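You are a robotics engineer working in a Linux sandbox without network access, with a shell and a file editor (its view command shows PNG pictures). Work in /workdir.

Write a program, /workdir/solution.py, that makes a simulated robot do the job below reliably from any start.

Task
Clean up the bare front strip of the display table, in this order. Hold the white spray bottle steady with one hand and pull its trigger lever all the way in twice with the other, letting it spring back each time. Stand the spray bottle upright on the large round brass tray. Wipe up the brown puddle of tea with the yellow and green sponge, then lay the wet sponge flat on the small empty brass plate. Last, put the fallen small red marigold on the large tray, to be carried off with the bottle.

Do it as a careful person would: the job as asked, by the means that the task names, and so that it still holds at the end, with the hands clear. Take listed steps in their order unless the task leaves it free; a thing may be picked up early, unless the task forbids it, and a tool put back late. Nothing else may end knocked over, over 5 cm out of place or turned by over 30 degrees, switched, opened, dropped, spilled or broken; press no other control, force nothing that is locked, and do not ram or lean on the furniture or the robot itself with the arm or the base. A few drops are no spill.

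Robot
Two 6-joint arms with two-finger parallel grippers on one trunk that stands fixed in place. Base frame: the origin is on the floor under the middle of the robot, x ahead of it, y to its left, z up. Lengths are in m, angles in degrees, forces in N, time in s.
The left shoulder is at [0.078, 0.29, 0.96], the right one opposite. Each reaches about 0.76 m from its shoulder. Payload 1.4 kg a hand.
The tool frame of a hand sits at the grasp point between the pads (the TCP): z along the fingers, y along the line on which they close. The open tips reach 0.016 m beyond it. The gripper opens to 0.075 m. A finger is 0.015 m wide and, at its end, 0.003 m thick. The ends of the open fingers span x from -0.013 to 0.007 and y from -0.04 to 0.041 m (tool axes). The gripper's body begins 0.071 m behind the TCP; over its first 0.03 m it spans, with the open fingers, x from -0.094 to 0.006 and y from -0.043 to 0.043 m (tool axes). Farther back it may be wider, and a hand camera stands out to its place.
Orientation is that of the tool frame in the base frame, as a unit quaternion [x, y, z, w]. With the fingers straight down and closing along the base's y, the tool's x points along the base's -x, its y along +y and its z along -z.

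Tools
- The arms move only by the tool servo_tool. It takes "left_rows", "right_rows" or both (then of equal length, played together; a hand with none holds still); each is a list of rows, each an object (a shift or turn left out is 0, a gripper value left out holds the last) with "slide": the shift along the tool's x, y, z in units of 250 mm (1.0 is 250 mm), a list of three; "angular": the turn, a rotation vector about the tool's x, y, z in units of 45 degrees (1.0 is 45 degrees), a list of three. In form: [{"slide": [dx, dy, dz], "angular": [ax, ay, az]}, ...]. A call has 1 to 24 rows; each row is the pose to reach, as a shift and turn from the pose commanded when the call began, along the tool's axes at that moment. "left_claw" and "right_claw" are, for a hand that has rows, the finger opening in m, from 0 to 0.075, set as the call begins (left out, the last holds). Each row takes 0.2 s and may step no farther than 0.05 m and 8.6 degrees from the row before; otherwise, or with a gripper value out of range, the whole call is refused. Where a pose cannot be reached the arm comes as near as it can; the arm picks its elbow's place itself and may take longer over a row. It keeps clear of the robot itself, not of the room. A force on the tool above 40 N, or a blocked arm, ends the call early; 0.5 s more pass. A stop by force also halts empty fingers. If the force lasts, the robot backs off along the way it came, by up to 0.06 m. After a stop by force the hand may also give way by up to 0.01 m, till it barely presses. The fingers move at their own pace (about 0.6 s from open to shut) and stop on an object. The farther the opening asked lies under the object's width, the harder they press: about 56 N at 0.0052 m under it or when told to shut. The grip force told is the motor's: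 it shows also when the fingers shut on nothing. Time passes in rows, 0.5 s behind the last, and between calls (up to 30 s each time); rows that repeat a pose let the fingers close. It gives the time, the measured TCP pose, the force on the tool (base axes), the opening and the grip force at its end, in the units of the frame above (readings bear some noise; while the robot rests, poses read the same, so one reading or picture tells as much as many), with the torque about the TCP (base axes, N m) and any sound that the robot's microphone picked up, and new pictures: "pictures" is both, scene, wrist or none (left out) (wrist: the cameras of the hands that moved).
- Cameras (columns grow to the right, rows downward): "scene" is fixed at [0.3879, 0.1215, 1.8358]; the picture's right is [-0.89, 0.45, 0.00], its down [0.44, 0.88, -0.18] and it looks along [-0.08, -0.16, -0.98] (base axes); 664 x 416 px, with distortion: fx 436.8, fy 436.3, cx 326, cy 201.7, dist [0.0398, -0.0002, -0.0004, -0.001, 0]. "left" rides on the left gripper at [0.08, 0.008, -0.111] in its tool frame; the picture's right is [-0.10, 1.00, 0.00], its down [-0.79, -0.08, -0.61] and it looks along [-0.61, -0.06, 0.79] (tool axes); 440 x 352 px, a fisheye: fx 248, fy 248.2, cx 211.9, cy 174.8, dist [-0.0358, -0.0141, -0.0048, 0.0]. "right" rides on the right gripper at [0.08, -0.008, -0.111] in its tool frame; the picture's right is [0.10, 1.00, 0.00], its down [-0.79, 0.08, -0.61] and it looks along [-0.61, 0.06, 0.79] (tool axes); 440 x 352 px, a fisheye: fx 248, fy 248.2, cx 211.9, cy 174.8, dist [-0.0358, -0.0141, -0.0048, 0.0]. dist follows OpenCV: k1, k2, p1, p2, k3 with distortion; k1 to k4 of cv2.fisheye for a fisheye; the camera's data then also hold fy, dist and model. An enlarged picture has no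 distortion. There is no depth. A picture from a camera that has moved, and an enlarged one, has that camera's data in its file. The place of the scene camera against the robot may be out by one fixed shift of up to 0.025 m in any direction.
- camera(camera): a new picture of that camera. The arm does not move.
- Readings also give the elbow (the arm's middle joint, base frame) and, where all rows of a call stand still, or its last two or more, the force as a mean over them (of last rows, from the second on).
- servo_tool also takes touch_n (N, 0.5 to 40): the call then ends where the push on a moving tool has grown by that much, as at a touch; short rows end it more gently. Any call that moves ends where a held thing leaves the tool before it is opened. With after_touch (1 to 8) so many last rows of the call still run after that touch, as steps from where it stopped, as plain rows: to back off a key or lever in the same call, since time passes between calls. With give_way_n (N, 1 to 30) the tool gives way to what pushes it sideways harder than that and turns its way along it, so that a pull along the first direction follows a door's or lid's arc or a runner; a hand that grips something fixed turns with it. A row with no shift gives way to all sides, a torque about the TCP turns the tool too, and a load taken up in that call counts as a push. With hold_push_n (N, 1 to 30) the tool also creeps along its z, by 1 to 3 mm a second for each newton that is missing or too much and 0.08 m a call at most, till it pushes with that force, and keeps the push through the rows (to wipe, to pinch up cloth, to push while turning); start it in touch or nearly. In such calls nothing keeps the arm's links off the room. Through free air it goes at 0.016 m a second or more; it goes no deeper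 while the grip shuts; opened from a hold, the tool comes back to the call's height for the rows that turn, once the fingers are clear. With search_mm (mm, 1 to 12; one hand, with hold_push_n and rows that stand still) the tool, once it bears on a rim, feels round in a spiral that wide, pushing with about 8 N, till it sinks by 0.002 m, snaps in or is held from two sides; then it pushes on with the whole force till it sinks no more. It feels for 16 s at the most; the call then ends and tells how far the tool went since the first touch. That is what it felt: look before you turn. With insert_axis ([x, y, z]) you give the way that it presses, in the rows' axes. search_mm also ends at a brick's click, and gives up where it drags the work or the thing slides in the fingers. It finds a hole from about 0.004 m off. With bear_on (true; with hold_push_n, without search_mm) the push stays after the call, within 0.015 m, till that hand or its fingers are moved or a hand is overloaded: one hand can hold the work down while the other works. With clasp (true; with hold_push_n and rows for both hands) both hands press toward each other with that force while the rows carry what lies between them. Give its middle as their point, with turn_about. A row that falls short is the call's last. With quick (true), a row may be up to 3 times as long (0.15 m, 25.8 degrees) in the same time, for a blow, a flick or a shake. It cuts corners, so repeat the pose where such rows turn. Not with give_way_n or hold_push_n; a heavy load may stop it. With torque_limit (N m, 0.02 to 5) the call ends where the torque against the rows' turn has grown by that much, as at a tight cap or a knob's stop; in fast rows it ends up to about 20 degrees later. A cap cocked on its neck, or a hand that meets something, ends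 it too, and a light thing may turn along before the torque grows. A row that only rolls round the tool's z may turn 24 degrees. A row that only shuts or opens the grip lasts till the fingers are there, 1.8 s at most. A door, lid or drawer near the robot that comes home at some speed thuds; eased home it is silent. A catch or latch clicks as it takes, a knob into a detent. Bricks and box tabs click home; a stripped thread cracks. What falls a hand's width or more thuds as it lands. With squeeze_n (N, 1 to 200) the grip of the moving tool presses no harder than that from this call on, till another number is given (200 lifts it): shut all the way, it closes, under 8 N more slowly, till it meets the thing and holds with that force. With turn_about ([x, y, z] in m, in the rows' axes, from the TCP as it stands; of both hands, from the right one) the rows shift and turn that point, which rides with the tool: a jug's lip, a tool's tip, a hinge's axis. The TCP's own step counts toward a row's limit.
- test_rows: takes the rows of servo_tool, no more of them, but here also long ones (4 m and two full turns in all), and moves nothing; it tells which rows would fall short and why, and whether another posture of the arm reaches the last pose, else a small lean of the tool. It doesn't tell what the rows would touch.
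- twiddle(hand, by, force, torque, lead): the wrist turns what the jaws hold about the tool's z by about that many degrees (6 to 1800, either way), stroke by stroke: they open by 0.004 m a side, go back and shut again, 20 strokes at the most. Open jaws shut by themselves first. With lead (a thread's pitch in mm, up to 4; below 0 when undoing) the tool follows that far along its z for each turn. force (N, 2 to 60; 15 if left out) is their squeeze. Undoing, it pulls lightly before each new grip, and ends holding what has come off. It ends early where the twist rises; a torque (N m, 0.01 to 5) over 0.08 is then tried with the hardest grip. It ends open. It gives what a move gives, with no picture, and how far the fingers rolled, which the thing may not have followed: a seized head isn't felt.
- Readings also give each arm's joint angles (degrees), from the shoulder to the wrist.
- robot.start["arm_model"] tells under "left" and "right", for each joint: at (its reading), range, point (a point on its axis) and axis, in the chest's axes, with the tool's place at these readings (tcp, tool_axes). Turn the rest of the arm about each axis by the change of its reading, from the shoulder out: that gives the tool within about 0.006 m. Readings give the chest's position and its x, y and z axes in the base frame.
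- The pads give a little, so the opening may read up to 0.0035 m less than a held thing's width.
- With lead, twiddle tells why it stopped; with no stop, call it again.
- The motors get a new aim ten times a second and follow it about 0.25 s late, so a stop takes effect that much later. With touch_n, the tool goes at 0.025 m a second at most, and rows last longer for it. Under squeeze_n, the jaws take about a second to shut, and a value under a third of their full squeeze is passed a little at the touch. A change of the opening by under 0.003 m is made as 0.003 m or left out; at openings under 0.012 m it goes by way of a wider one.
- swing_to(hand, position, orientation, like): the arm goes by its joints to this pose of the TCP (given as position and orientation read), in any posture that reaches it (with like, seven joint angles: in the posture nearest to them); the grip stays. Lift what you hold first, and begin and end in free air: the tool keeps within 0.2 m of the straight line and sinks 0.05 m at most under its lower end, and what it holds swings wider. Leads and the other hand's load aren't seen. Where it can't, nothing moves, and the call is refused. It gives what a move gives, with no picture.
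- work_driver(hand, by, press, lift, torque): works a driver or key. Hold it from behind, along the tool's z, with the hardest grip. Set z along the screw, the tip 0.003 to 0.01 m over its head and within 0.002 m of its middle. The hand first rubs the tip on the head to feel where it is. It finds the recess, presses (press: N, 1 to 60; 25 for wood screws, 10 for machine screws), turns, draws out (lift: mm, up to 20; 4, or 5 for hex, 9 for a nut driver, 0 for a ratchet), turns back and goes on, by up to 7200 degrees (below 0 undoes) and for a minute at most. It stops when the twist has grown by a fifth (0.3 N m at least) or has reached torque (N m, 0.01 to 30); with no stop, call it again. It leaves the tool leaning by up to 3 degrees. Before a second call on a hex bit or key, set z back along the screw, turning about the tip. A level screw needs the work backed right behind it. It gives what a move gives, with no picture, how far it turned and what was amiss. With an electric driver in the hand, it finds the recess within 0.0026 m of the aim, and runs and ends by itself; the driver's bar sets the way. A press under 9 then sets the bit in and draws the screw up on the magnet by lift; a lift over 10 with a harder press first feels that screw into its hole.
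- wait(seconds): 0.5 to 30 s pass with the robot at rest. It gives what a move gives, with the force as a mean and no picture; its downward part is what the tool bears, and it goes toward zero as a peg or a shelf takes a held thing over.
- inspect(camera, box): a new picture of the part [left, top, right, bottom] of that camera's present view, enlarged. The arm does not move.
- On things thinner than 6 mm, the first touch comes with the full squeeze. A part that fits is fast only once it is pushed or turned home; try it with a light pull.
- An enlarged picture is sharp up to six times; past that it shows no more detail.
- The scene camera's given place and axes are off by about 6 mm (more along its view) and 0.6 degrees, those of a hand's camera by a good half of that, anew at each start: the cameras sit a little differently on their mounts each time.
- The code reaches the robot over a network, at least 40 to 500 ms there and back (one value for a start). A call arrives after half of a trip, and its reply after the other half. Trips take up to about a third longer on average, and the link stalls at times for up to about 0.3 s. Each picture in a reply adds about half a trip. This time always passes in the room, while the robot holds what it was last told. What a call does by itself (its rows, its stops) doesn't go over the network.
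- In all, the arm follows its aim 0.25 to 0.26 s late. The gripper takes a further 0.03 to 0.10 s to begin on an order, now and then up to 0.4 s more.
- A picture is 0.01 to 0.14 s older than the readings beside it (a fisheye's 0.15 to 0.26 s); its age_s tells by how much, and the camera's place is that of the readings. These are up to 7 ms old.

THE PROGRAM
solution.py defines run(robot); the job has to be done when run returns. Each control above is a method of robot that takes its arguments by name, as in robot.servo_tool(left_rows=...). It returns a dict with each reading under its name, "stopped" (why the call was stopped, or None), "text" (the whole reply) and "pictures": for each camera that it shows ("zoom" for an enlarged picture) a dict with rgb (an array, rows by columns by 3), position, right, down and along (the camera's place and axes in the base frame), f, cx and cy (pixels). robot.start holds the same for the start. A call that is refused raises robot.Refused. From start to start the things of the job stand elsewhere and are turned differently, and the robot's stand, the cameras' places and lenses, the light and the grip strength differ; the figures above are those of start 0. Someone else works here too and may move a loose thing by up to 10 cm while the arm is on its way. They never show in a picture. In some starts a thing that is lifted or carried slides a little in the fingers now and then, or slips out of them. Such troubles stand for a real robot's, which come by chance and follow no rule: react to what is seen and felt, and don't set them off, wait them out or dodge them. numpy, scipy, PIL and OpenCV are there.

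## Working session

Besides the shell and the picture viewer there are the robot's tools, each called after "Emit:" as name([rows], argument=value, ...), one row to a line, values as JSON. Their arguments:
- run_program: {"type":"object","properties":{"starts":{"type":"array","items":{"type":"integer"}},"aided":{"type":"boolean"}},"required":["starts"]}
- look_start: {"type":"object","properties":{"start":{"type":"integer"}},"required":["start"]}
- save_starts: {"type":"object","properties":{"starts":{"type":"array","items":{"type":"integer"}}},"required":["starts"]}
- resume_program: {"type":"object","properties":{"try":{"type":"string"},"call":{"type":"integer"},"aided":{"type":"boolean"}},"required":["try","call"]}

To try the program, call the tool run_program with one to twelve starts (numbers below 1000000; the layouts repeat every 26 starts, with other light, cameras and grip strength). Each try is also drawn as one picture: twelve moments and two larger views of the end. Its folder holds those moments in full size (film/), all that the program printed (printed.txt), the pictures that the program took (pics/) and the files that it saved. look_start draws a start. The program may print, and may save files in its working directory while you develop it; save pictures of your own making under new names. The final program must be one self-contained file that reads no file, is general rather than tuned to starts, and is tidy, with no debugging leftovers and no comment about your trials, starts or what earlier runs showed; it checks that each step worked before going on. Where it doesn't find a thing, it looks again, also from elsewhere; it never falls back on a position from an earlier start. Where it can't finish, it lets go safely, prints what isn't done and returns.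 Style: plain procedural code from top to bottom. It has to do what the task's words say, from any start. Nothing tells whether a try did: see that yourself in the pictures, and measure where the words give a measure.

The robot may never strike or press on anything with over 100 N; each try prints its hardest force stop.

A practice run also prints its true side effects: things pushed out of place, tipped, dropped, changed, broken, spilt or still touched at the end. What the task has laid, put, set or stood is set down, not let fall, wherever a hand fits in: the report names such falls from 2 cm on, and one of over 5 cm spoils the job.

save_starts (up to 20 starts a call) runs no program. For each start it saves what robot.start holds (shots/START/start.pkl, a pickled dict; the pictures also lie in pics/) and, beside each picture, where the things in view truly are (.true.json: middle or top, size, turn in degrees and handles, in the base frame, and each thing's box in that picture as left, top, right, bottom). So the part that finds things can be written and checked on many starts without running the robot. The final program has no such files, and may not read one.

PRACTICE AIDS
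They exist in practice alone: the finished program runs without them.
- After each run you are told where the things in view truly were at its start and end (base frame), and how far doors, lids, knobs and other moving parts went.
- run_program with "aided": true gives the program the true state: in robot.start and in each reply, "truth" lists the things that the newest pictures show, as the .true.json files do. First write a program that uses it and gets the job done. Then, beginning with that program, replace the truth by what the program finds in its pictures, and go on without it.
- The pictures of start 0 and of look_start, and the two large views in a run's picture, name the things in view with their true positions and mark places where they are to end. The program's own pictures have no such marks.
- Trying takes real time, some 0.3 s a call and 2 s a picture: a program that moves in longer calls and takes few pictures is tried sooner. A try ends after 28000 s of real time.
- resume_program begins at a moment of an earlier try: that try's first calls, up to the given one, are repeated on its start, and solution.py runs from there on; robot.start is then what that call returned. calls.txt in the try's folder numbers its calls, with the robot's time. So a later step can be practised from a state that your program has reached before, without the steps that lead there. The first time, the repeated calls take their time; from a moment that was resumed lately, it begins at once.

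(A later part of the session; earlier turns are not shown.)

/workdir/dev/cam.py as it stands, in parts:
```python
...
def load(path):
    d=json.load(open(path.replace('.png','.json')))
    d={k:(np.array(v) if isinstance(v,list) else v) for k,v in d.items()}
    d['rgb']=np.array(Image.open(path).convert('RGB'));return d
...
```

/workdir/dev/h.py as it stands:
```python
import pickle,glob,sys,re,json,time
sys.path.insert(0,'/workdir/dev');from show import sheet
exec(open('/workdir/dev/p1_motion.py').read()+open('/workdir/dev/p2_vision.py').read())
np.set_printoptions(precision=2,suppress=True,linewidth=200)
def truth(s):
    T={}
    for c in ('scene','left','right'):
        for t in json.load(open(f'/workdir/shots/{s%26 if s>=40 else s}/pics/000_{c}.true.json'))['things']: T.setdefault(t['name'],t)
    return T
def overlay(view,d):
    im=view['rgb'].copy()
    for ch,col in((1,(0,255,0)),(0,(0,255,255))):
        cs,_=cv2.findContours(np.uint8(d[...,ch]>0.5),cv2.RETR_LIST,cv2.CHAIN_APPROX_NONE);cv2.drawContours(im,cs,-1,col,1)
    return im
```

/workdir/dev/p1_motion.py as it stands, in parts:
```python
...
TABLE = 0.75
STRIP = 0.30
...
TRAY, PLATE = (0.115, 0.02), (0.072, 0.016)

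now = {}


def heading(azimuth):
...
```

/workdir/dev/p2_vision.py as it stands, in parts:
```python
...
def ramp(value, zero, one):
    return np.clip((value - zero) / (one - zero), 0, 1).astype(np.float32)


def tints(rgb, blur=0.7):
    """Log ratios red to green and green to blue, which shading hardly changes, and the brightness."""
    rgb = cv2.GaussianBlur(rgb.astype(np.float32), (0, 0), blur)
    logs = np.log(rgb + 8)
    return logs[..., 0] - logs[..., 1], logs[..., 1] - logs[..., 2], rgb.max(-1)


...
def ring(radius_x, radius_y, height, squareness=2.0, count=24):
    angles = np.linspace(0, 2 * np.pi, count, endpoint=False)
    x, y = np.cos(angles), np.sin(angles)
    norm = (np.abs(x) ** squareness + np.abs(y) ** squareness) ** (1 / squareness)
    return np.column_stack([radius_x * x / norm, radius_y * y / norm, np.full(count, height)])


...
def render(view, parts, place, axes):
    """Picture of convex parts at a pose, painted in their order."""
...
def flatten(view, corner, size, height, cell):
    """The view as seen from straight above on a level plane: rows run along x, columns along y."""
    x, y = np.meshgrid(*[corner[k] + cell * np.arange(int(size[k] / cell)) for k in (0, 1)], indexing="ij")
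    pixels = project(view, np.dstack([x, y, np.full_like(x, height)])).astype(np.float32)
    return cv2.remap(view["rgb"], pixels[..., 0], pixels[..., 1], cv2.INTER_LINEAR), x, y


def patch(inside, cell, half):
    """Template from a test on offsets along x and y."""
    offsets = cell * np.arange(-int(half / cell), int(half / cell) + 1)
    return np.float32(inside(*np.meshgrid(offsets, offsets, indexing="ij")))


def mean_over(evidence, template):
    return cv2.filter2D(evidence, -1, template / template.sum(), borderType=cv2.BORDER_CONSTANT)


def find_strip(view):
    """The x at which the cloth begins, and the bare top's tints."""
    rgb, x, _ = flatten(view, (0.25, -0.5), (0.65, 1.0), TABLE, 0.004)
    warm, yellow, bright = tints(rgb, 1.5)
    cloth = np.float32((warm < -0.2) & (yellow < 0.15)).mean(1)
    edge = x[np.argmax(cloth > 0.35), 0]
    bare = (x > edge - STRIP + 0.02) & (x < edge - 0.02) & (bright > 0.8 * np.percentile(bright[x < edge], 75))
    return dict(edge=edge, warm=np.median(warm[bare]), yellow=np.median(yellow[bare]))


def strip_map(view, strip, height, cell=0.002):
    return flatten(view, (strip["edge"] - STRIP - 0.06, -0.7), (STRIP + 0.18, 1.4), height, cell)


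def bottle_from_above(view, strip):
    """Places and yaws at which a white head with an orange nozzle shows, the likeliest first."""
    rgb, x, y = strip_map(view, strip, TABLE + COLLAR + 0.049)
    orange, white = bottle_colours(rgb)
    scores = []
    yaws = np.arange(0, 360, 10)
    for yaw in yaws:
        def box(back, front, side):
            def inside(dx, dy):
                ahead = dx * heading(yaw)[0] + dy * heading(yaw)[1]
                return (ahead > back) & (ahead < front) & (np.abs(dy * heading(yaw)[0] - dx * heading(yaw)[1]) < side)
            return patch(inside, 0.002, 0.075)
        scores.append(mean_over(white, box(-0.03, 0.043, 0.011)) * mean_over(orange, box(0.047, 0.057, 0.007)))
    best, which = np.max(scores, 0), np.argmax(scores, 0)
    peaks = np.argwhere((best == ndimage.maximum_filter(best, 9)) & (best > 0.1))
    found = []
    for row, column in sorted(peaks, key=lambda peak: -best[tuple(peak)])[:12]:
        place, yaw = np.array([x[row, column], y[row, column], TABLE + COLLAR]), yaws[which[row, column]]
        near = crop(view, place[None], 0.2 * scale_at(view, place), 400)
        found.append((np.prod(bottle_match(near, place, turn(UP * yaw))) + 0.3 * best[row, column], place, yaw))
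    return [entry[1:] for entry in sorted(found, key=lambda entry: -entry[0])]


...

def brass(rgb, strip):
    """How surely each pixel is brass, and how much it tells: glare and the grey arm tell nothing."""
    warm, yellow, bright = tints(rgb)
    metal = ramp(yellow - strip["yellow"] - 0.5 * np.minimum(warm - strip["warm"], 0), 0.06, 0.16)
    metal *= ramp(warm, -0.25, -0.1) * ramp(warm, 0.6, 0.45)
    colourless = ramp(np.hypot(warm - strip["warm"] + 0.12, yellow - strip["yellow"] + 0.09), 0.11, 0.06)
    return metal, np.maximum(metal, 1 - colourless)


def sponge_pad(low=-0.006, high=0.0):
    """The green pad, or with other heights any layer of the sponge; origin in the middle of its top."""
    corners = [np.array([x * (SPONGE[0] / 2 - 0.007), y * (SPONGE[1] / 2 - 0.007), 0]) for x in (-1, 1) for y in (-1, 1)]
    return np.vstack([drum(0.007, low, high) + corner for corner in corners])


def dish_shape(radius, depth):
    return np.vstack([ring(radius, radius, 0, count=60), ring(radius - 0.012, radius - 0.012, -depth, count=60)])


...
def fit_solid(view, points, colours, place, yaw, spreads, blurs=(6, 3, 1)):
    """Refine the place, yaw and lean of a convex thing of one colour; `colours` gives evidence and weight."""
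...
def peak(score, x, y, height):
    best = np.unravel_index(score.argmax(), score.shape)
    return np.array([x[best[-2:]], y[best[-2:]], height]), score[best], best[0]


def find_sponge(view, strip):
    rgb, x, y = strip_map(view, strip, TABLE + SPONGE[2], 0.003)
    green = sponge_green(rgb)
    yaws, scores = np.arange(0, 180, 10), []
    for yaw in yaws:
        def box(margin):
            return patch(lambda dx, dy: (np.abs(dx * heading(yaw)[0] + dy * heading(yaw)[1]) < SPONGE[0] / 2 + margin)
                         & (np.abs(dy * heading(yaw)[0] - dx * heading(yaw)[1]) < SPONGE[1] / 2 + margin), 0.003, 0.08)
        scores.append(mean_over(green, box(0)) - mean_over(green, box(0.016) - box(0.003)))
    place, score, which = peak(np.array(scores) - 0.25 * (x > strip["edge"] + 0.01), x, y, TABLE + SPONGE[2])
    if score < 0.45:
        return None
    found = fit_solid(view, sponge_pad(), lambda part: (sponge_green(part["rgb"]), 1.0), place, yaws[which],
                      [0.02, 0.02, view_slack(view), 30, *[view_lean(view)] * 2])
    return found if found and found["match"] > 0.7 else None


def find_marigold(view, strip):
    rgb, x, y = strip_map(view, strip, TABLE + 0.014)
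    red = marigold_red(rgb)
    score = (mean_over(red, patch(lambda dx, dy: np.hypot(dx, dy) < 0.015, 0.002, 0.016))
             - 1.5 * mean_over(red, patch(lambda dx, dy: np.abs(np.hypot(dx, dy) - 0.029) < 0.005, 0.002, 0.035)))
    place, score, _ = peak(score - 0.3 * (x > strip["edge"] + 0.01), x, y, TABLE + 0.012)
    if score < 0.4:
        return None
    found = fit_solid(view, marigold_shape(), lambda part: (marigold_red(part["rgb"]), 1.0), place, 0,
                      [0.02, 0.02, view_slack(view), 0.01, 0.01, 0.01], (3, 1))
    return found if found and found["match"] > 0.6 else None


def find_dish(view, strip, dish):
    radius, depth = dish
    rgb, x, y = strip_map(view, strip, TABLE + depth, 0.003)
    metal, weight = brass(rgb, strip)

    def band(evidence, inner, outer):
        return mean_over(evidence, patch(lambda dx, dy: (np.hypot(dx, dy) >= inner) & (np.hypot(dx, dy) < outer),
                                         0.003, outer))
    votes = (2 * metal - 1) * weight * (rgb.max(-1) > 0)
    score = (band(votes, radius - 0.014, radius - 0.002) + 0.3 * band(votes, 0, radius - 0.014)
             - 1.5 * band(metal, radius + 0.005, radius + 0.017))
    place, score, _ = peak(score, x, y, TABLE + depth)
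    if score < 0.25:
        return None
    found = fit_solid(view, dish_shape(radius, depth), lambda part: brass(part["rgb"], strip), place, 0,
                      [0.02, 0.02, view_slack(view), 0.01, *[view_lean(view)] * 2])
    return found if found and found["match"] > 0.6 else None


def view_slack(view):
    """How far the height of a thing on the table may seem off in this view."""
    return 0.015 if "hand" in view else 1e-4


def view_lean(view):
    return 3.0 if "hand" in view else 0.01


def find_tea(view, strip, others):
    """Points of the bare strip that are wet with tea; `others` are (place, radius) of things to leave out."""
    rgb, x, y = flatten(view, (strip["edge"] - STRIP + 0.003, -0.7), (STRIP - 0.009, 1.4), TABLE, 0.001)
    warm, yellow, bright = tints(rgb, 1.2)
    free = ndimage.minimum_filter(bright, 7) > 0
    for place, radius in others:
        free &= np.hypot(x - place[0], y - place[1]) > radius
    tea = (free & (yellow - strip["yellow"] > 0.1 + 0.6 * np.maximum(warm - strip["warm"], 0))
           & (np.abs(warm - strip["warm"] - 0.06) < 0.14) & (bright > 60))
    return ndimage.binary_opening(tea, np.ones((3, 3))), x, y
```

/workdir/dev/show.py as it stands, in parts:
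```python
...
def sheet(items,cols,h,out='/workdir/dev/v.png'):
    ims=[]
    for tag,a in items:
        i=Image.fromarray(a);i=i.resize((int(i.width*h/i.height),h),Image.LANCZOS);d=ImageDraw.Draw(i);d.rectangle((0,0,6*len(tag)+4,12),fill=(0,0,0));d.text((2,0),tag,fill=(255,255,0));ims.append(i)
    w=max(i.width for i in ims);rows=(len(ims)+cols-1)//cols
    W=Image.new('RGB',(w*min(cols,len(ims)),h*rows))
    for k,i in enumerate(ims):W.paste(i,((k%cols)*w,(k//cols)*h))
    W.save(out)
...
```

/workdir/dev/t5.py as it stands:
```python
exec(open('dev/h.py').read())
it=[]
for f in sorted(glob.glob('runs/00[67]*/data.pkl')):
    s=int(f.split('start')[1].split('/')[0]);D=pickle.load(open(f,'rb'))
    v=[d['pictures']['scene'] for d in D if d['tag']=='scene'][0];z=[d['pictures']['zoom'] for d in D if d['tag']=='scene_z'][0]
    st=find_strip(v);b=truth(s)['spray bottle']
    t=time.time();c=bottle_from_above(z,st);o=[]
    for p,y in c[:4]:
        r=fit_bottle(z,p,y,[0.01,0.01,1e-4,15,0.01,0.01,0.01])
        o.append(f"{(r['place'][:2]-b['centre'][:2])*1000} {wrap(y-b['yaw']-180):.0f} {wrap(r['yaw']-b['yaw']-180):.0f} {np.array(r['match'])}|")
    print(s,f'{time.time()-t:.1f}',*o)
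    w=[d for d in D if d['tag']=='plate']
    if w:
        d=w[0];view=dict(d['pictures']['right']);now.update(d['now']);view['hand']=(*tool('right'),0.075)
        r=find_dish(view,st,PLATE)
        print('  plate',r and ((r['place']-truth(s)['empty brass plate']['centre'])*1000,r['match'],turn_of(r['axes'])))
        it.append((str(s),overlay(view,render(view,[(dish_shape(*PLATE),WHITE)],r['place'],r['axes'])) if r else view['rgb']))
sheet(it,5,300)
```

View /workdir/dev/v.png

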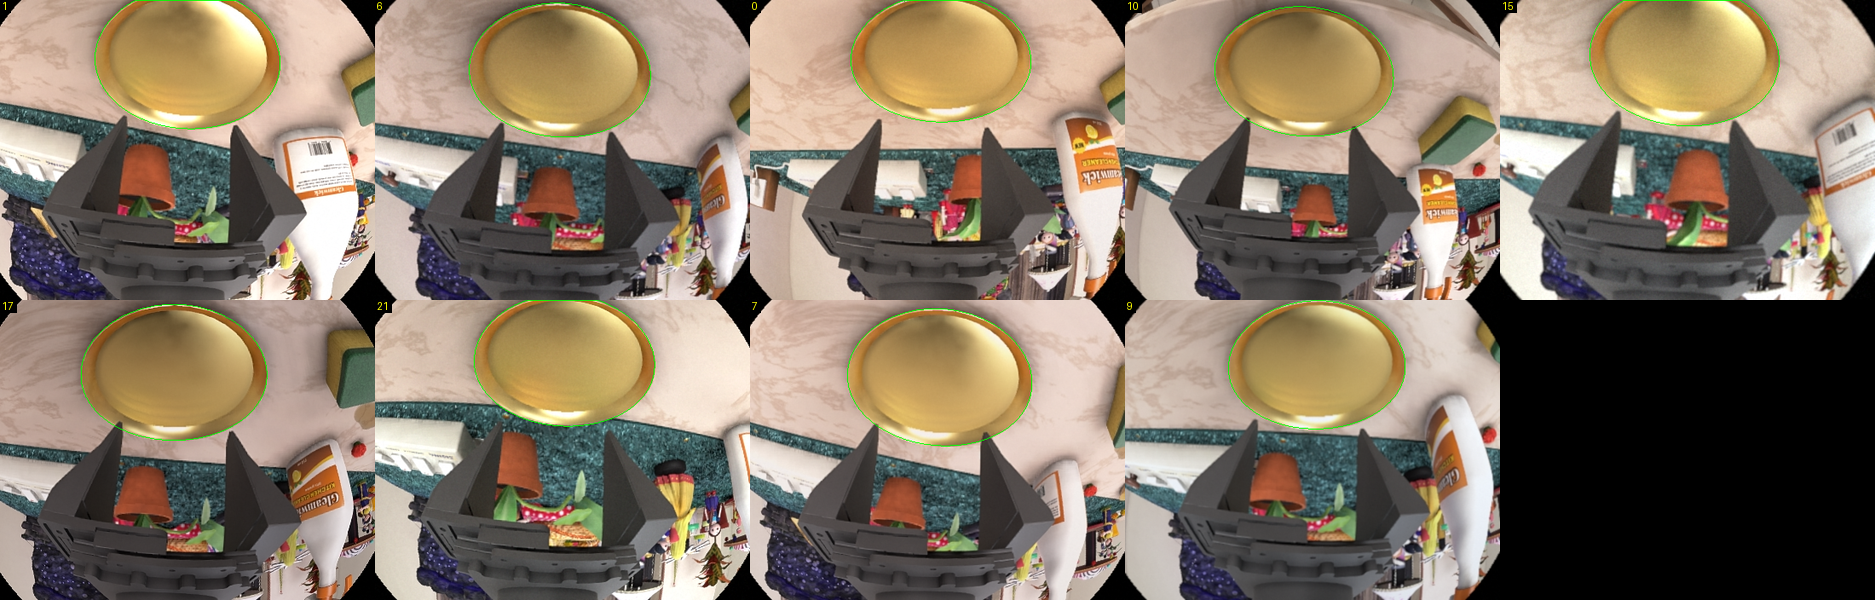

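```bash
cd /workdir && python3 - <<'E'
p=open('dev/p2_vision.py').read()
a=p.index('def find_strip(view):');b=p.index('def bottle_from_above')
p=p[:a]+'''def find_cloth(view):
    """The x at which the cloth begins, or None."""
    rgb, x, _ = flatten(view, (0.25, -0.5), (0.65, 1.0), TABLE, 0.004)
    warm, yellow, bright = tints(rgb, 1.5)
    shown = bright > 0
    cloth = (shown & (warm < -0.2) & (yellow < 0.15)).sum(1) / np.maximum(shown.sum(1), 60)
    return x[np.argmax(cloth > 0.35), 0] if cloth.max() > 0.35 else None


def strip_map(view, height, cell=0.002):
    return flatten(view, (room["cloth"] - STRIP - 0.04, -0.7), (STRIP + 0.18, 1.4), height, cell)


def bare_tints(view):
    """The two tints of the bare top in this view."""
    warm, yellow, bright = tints(flatten(view, (room["cloth"] - 0.24, -0.7), (0.21, 1.4), TABLE, 0.004)[0], 1.0)
    bare = bright >= 0.75 * np.percentile(bright[bright >= min(60, bright.max())], 75)
    return np.median(warm[bare]), np.median(yellow[bare])


'''+p[b:]
p=p.replace('bottle_from_above(view, strip)','bottle_from_above(view)').replace('strip_map(view, strip, ','strip_map(view, ')
p=p.replace('find_sponge(view, strip)','find_sponge(view)').replace('find_marigold(view, strip)','find_marigold(view)')
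p=p.replace('strip["edge"]','room["cloth"]')
a=p.index('def brass(');b=p.index('def sponge_pad')
p=p[:a]+'''def brass(rgb, bare):
    """How surely each pixel is brass, and how much it tells: glare and the grey arm tell nothing."""
    warm, yellow, _ = tints(rgb)
    metal = ramp(yellow - bare[1] - 0.5 * np.minimum(warm - bare[0], 0), 0.06, 0.16)
    metal *= ramp(warm, -0.25, -0.1) * ramp(warm, 0.6, 0.45)
    colourless = ramp(np.hypot(warm - bare[0] + 0.12, yellow - bare[1] + 0.09), 0.11, 0.06)
    return metal, np.maximum(metal, 1 - colourless)


'''+p[b:]
a=p.index('def find_dish(');b=p.index('def view_slack')
p=p[:a]+'''def find_dish(view, dish):
    radius, depth = dish
    bare = bare_tints(view)
    rgb, x, y = strip_map(view, TABLE + depth, 0.003)
    metal, weight = brass(rgb, bare)

    def band(evidence, inner, outer):
        return mean_over(evidence, patch(lambda dx, dy: (np.hypot(dx, dy) >= inner) & (np.hypot(dx, dy) < outer),
                                         0.003, outer))
    votes = (2 * metal - 1) * weight * (rgb.max(-1) > 0)
    score = (band(votes, radius - 0.014, radius - 0.002) + 0.3 * band(votes, 0, radius - 0.014)
             - 1.5 * band(metal, radius + 0.005, radius + 0.017) - 0.5 * band(metal, radius + 0.017, radius + 0.04))
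    place, score, _ = peak(score, x, y, TABLE + depth)
    if score < 0.25:
        return None
    found = fit_solid(view, dish_shape(radius, depth), lambda part: brass(part["rgb"], bare), place, 0,
                      [0.02, 0.02, view_slack(view), 0.01, *[view_lean(view)] * 2])
    return found if found and found["match"] > 0.6 else None


'''+p[b:]
a=p.index('def find_tea(')
p=p[:a]+'''def find_tea(view, others):
    """Points of the bare strip that are wet with tea; `others` are (place, radius) of things to leave out."""
    bare = bare_tints(view)
    rgb, x, y = flatten(view, (room["cloth"] - STRIP, -0.7), (STRIP - 0.006, 1.4), TABLE, 0.001)
    warm, yellow, bright = tints(rgb, 1.2)
    free = ndimage.minimum_filter(bright, 7) > 0
    for place, radius in others:
        free &= np.hypot(x - place[0], y - place[1]) > radius
    tea = (free & (yellow - bare[1] > 0.1 + 0.6 * np.maximum(warm - bare[0], 0))
           & (np.abs(warm - bare[0] - 0.06) < 0.14) & (bright > 60))
    return ndimage.binary_opening(tea, np.ones((3, 3))), x, y
'''
open('dev/p2_vision.py','w').write(p)
p=open('dev/p1_motion.py').read()
p=p.replace("now = {}\n","now = {}\nroom = {}\n")
open('dev/p1_motion.py','w').write(p)
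E
cat > dev/t4.py <<'E'
exec(open('dev/h.py').read())
np.set_printoptions(precision=0,suppress=True,linewidth=200)
V=[(s,pickle.load(open(f'shots/{s}/start.pkl','rb'))['pictures']['scene']) for s in range(40)]
for f in sorted(glob.glob('runs/00[67]*/data.pkl')):
    V+=[(int(f.split('start')[1].split('/')[0]),d['pictures']['scene']) for d in pickle.load(open(f,'rb')) if d['tag']=='scene']
it=[]
for s,v in V[int(sys.argv[1]):]:
    T=truth(s);t=time.time();room['cloth']=find_cloth(v);o=[]
    F=dict(sponge=find_sponge(v),mar=find_marigold(v),tray=find_dish(v,TRAY),plate=find_dish(v,PLATE))
    for k,n in(('sponge','sponge'),('mar','red marigold'),('tray','large brass tray'),('plate','empty brass plate')):
        o.append(f"{k[0]} {(F[k]['place'][:2]-T[n]['centre'][:2])*1000} {F[k]['match']:.2f}" if F[k] else k+' None')
    print(s,f"{room['cloth']:.2f}",*o)
    oth=[(F[k]['place'],r) for k,r in(('sponge',.06),('tray',.122),('plate',.079)) if F[k]]
    m,x,y=find_tea(v,oth);im=flatten(v,(x[0,0],y[0,0]),(STRIP-0.006,1.4),TABLE,0.001)[0].copy()
    cv2.drawContours(im,cv2.findContours(np.uint8(m),cv2.RETR_LIST,cv2.CHAIN_APPROX_NONE)[0],-1,(0,0,255),2);it.append((str(s),im[:,300:1200]))
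sheet(it[-24:],4,150)
E
python3 dev/t4.py 0
```

```text
0 0.61 s [ 13. -10.] 0.91 mar None t [14. -5.] 0.72 p [ 14. -11.] 0.96
1 0.61 s [ 6. -5.] 0.85 m [ 6. -4.] 0.81 t [ 7. -4.] 0.83 p [ 5. -5.] 0.96
2 0.66 s [ 9. -3.] 0.90 m [12.  0.] 0.83 t [13. -3.] 0.77 plate None
3 0.60 s [-1.  0.] 0.95 m [3. 3.] 0.85 t [ 2. 10.] 0.74 p [-1. -1.] 0.96
4 0.65 s [-1. 12.] 0.95 m [ 1. 14.] 0.84 t [-1. 17.] 0.66 p [-2. 10.] 0.87
5 0.61 s [7. 7.] 0.95 mar None t [11.  9.] 0.68 p [6. 7.] 0.97
6 0.55 s [ 1. 16.] 0.76 m [ 4. 17.] 0.89 t [ 4. 18.] 0.92 p [ 5. 13.] 0.97
7 0.66 s [13. -7.] 0.93 m [16. -5.] 0.81 t [13. -1.] 0.62 p [13. -8.] 0.96
8 0.60 s [-3. -1.] 0.91 m [2. 0.] 0.86 t [1. 4.] 0.71 p [-2. -3.] 0.96
9 0.69 s [-3. -1.] 0.91 m [-1. -1.] 0.75 t [-2.  1.] 0.72 p [-4. -1.] 0.96
10 0.61 s [14. -2.] 0.96 m [17.  0.] 0.92 t [17.  4.] 0.85 p [14. -6.] 0.94
11 0.65 s [  4. -14.] 0.90 m [ 4. -7.] 0.84 t [ 1. -3.] 0.81 p [  5. -17.] 0.95
12 0.61 s [ 9. 12.] 0.96 m [11. 13.] 0.89 t [12. 15.] 0.82 p [ 9. 11.] 0.97
13 0.60 s [-1.  0.] 0.88 m [5. 3.] 0.79 t [ 2. 12.] 0.64 p [ 0. -2.] 0.95
14 0.60 s [  9. -21.] 0.83 m [  9. -19.] 0.78 tray None p [  9. -21.] 0.96
15 0.59 s [ -7. -19.] 0.73 m [ -7. -18.] 0.85 t [ -5. -12.] 0.90 p [-12. -22.] 0.94
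16 0.65 s [7. 3.] 0.92 m [7. 5.] 0.83 t [3. 6.] 0.80 p [8. 3.] 0.96
17 0.59 s [-2. -7.] 0.76 m [-2. -4.] 0.90 t [-4. -0.] 0.87 p [-3. -6.] 0.96
18 0.65 s [  3. -17.] 0.86 m [  3. -14.] 0.91 t [ -1. -12.] 0.81 p [  3. -22.] 0.95
19 0.59 sponge None m [-5. -0.] 0.86 t [-5.  6.] 0.71 p [-6. -8.] 0.95
20 0.65 s [ 1. -4.] 0.91 m [ 1. -3.] 0.87 t [-1. -1.] 0.76 p [ 2. -3.] 0.94
21 0.65 s [ 6. -7.] 0.93 m [ 6. -4.] 0.79 t [ 5. -7.] 0.96 p [ 8. -7.] 0.69
22 0.61 s [ 10. -15.] 0.90 m [ 12. -15.] 0.80 t [  9. -13.] 0.73 p [ 11. -17.] 0.96
23 0.61 s [  7. -23.] 0.90 m [ 12. -21.] 0.86 tray None p [  9. -27.] 0.95
24 0.72 s [15. -6.] 0.88 m [19. -4.] 0.84 t [14.  0.] 0.77 p [17. -7.] 0.96
25 0.65 s [ -1. -16.] 0.86 m [  1. -15.] 0.78 t [ -1. -14.] 0.74 p [  1. -16.] 0.95
26 0.59 s [-5.  8.] 0.86 m [-4. 10.] 0.83 t [-3. 12.] 0.77 p [-8. 10.] 0.96
27 0.60 s [-0. 17.] 0.93 m [ 3. 19.] 0.71 t [ 8. 22.] 0.95 p [-2. 11.] 0.72
28 0.65 s [5. 9.] 0.92 m [ 7. 15.] 0.83 t [ 7. 14.] 0.87 p [3. 4.] 0.67
29 0.63 s [ 27. -10.] 0.89 m [30. -7.] 0.84 t [27. -3.] 0.77 p [ 28. -11.] 0.96
30 0.67 s [26. -1.] 0.93 m [30. -1.] 0.83 t [31.  3.] 0.71 p [25. -2.] 0.94
31 0.61 s [6. 1.] 0.90 m [10.  0.] 0.85 t [12.  3.] 0.81 p [ 7. -2.] 0.97
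32 0.57 s [17.  3.] 0.94 m [18.  6.] 0.86 t [18.  8.] 0.70 p [19.  2.] 0.97
33 0.66 s [ 5. -3.] 0.90 m [10.  1.] 0.88 t [6. 7.] 0.83 p [ 8. -5.] 0.95
34 0.61 s [ 6. -3.] 0.93 m [ 8. -0.] 0.89 t [7. 1.] 0.90 p [10. -5.] 0.94
35 0.70 sponge None m [ 3. -9.] 0.75 t [-2. -6.] 0.74 p [  2. -11.] 0.95
36 0.60 sponge None m [ 6. 11.] 0.81 t [ 2. 15.] 0.72 p [7. 9.] 0.96
37 0.65 s [-2.  2.] 0.89 m [0. 4.] 0.82 t [2. 6.] 0.84 p [-4. -0.] 0.96
38 0.60 s [ 4. 10.] 0.74 m [3. 8.] 0.85 t [ 2. 10.] 0.72 p [-1.  5.] 0.77
39 0.60 s [ 2. -5.] 0.91 m [ 5. -4.] 0.84 t [2. 1.] 0.73 p [ 2. -6.] 0.96
1 0.60 s [ 6. -5.] 0.85 m [ 6. -4.] 0.80 t [ 6. -3.] 0.85 p [ 6. -5.] 0.96
6 0.55 s [ 1. 16.] 0.76 m [ 4. 17.] 0.89 t [ 4. 18.] 0.98 p [ 5. 13.] 0.97
0 0.61 s [ 14. -10.] 0.91 m [13. -8.] 0.84 t [13. -5.] 0.83 p [ 14. -11.] 0.96
10 0.61 s [14. -2.] 0.96 m [17.  0.] 0.91 t [16.  4.] 0.79 p [13. -4.] 0.96
15 0.59 s [-11. -18.] 0.93 m [ -6. -18.] 0.83 t [ -6. -11.] 0.93 p [-11. -22.] 0.94
17 0.59 s [-4. -6.] 0.95 m [-2. -4.] 0.88 t [-4.  0.] 0.85 p [-3. -6.] 0.96
21 0.65 s [ 6. -7.] 0.93 m [ 7. -5.] 0.76 t [ 5. -7.] 0.97 p [ 8. -7.] 0.70
7 0.66 s [13. -7.] 0.93 m [16. -5.] 0.80 t [13. -2.] 0.71 p [13. -8.] 0.96
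9 0.69 s [-3. -1.] 0.91 m [-1. -1.] 0.72 t [-2.  1.] 0.70 p [-5. -1.] 0.95
```

View /workdir/dev/v.png

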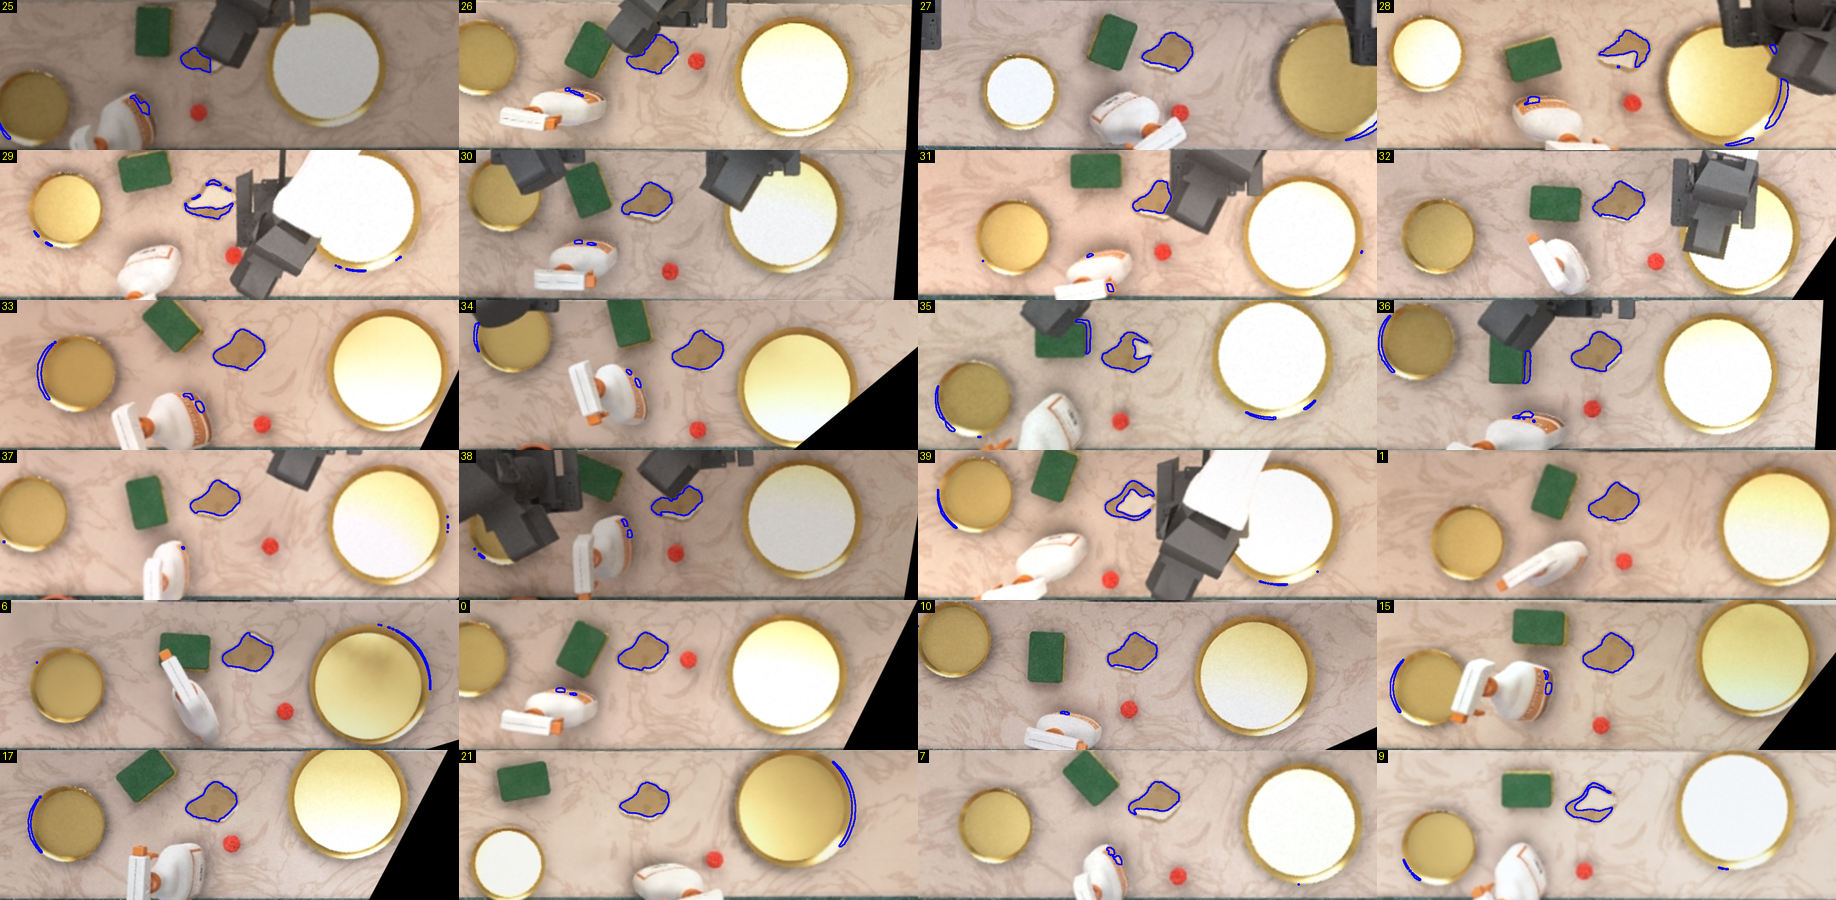

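```bash
cd /workdir && python3 - <<'E'
p=open('dev/p2_vision.py').read()
p=p.replace('''    return np.median(warm[bare]), np.median(yellow[bare])
''','''    return np.median(warm[bare]), np.median(yellow[bare]), np.median(bright[bare])
''').replace('"""The two tints of the bare top in this view."""','"""The tints and the brightness of the bare top in this view."""')
p=p.replace('''    colourless = ramp(np.hypot(warm - bare[0] + 0.12, yellow - bare[1] + 0.09), 0.11, 0.06)
''','''    colourless = ramp(warm - bare[0], -0.05, -0.09) * ramp(warm - bare[0], -0.35, -0.25)
''')
p=p.replace('''    found = fit_solid(view, dish_shape(radius, depth), lambda part: brass(part["rgb"], bare), place, 0,
''','''
    def rim(part):
        metal, weight = brass(part["rgb"], bare)
        inside = render(part, [(ring(radius - 0.025, radius - 0.025, 0), WHITE)], place, np.eye(3))[..., 1]
        return metal, weight * (1 - inside)
    found = fit_solid(view, dish_shape(radius, depth), rim, place, 0,
''')
a=p.index('def find_tea(')
p=p[:a]+'''def wet_patches(view, others):
    """The patches of tea on the strip as arrays of (x, y), one to a square millimetre, the largest first.

    `others` are the (place, radius) of things to leave out. A glint that borders on tea counts as wet."""
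    bare = bare_tints(view)
    rgb, x, y = flatten(view, (room["cloth"] - STRIP, -0.7), (STRIP - 0.006, 1.4), TABLE, 0.001)
    warm, yellow, bright = tints(rgb, 1.2)
    free = (ndimage.minimum_filter(bright, 7) > 0) & (bright > 0.4 * bare[2])
    for place, radius in others:
        free &= np.hypot(x - place[0], y - place[1]) > radius
    tea = (yellow - bare[1] > 0.1 + 0.6 * np.maximum(warm - bare[0], 0)) & (np.abs(warm - bare[0] - 0.06) < 0.14)
    tea = ndimage.binary_opening(free & tea, np.ones((3, 3)))
    glint = ndimage.binary_opening(free & (bright > 1.04 * bare[2]) & (warm < bare[0] - 0.06), np.ones((3, 3)))
    labels, count = ndimage.label(ndimage.binary_closing(tea | glint, np.ones((9, 9))))
    patches = [labels == label for label in np.unique(labels[tea & (labels > 0)])]
    return sorted((np.column_stack([x[wet], y[wet]]) for wet in patches), key=lambda points: -len(points))
'''
open('dev/p2_vision.py','w').write(p)
p=open('dev/t4.py').read()
a=p.index('    oth=')
p=p[:a]+'''    oth=[(F[k]['place'],r) for k,r in(('sponge',.06),('tray',.128),('plate',.085)) if F[k]]
    W=wet_patches(v,oth);im,x,y=flatten(v,(room['cloth']-STRIP,-.7),(STRIP-0.006,1.4),TABLE,0.001);im=im.copy()
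    for k,w in enumerate(W):
        m=np.zeros(im.shape[:2],np.uint8);ij=np.int32(np.round((w-[x[0,0],y[0,0]])*1000));m[ij[:,0],ij[:,1]]=1
        cv2.drawContours(im,cv2.findContours(m,cv2.RETR_LIST,cv2.CHAIN_APPROX_NONE)[0],-1,(0,0,255) if k==0 else (255,0,0),2)
    it.append((str(s)+str([len(w) for w in W]),im[:,300:1200]))
sheet(it[-24:],4,150)
'''
open('dev/t4.py','w').write(p)
E
python3 dev/t4.py 0 | awk '{print}' | cut -c1-110 | grep -n -E "None|0\.[67][0-9]$|0\.[67][0-9] p" ; python3 dev/t5.py 2>&1 | tail -1
```

```text
1:0 0.61 s [ 13. -10.] 0.91 mar None t [14. -5.] 0.82 p [ 15. -11.] 0.94
3:2 0.66 s [ 9. -3.] 0.90 m [12.  0.] 0.83 t [14. -4.] 0.63 p [ 6. -8.] 0.69
4:3 0.60 s [-1.  0.] 0.95 m [3. 3.] 0.85 t [ 2. 10.] 0.79 p [-1. -1.] 0.93
5:4 0.65 s [-1. 12.] 0.95 m [ 1. 14.] 0.84 t [-0. 17.] 0.74 p [-2. 10.] 0.90
6:5 0.61 s [7. 7.] 0.95 mar None t [11.  9.] 0.81 p [6. 7.] 0.95
8:7 0.66 s [13. -7.] 0.93 m [16. -5.] 0.81 t [14. -1.] 0.77 p [13. -9.] 0.94
10:9 0.69 s [-3. -1.] 0.91 m [-1. -1.] 0.75 t [-2.  1.] 0.73 p [-5. -1.] 0.93
14:13 0.60 s [-1.  0.] 0.88 m [5. 3.] 0.79 t [ 2. 12.] 0.72 p [ 0. -2.] 0.92
15:14 0.60 s [  9. -21.] 0.83 m [  9. -19.] 0.78 t [  6. -18.] 0.62 p [  9. -21.] 0.93
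20:19 0.59 sponge None m [-5. -0.] 0.86 t [-5.  6.] 0.83 p [-6. -8.] 0.91
22:21 0.65 s [ 6. -7.] 0.93 m [ 6. -4.] 0.79 t [ 6. -7.] 0.91 p [ 8. -7.] 0.78
24:23 0.61 s [  7. -23.] 0.90 m [ 12. -21.] 0.86 t [  6. -16.] 0.69 p [  9. -27.] 0.92
28:27 0.60 s [-0. 17.] 0.93 m [ 3. 19.] 0.71 t [ 8. 22.] 0.88 p [-2. 11.] 0.78
29:28 0.65 s [5. 9.] 0.92 m [ 7. 15.] 0.83 t [ 8. 13.] 0.76 p [3. 4.] 0.79
36:35 0.70 sponge None m [ 3. -9.] 0.75 t [-2. -5.] 0.71 p [  2. -11.] 0.92
37:36 0.60 sponge None m [ 6. 11.] 0.81 t [ 2. 15.] 0.86 p [7. 9.] 0.94
39:38 0.60 s [ 4. 10.] 0.74 m [3. 8.] 0.85 t [ 2. 10.] 0.88 plate None
40:39 0.60 s [ 2. -5.] 0.91 m [ 5. -4.] 0.84 t [2. 1.] 0.77 p [ 2. -6.] 0.94
47:21 0.65 s [ 6. -7.] 0.93 m [ 7. -5.] 0.76 t [ 5. -7.] 0.94 p [ 8. -7.] 0.77
49:9 0.69 s [-3. -1.] 0.91 m [-1. -1.] 0.72 t [-3.  1.] 0.64 p [-5. -1.] 0.92
NameError: name 'find_strip' is not defined
```

```bash
cd /workdir && python3 dev/t4.py 25 | tail -9
```

```text
1 0.60 s [ 6. -5.] 0.85 m [ 6. -4.] 0.80 t [ 6. -3.] 0.92 p [ 6. -5.] 0.94
6 0.55 s [ 1. 16.] 0.76 m [ 4. 17.] 0.89 t [ 4. 18.] 0.96 p [ 5. 13.] 0.95
0 0.61 s [ 14. -10.] 0.91 m [13. -8.] 0.84 t [13. -5.] 0.91 p [ 15. -11.] 0.93
10 0.61 s [14. -2.] 0.96 m [17.  0.] 0.91 t [16.  4.] 0.88 p [13. -4.] 0.93
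15 0.59 s [-11. -18.] 0.93 m [ -6. -18.] 0.83 t [ -6. -11.] 0.93 p [-11. -22.] 0.90
17 0.59 s [-4. -6.] 0.95 m [-2. -4.] 0.88 t [-4.  0.] 0.92 p [-3. -7.] 0.93
21 0.65 s [ 6. -7.] 0.93 m [ 7. -5.] 0.76 t [ 5. -7.] 0.94 p [ 8. -7.] 0.77
7 0.66 s [13. -7.] 0.93 m [16. -5.] 0.80 t [13. -2.] 0.82 p [13. -9.] 0.94
9 0.69 s [-3. -1.] 0.91 m [-1. -1.] 0.72 t [-3.  1.] 0.64 p [-5. -1.] 0.92
```

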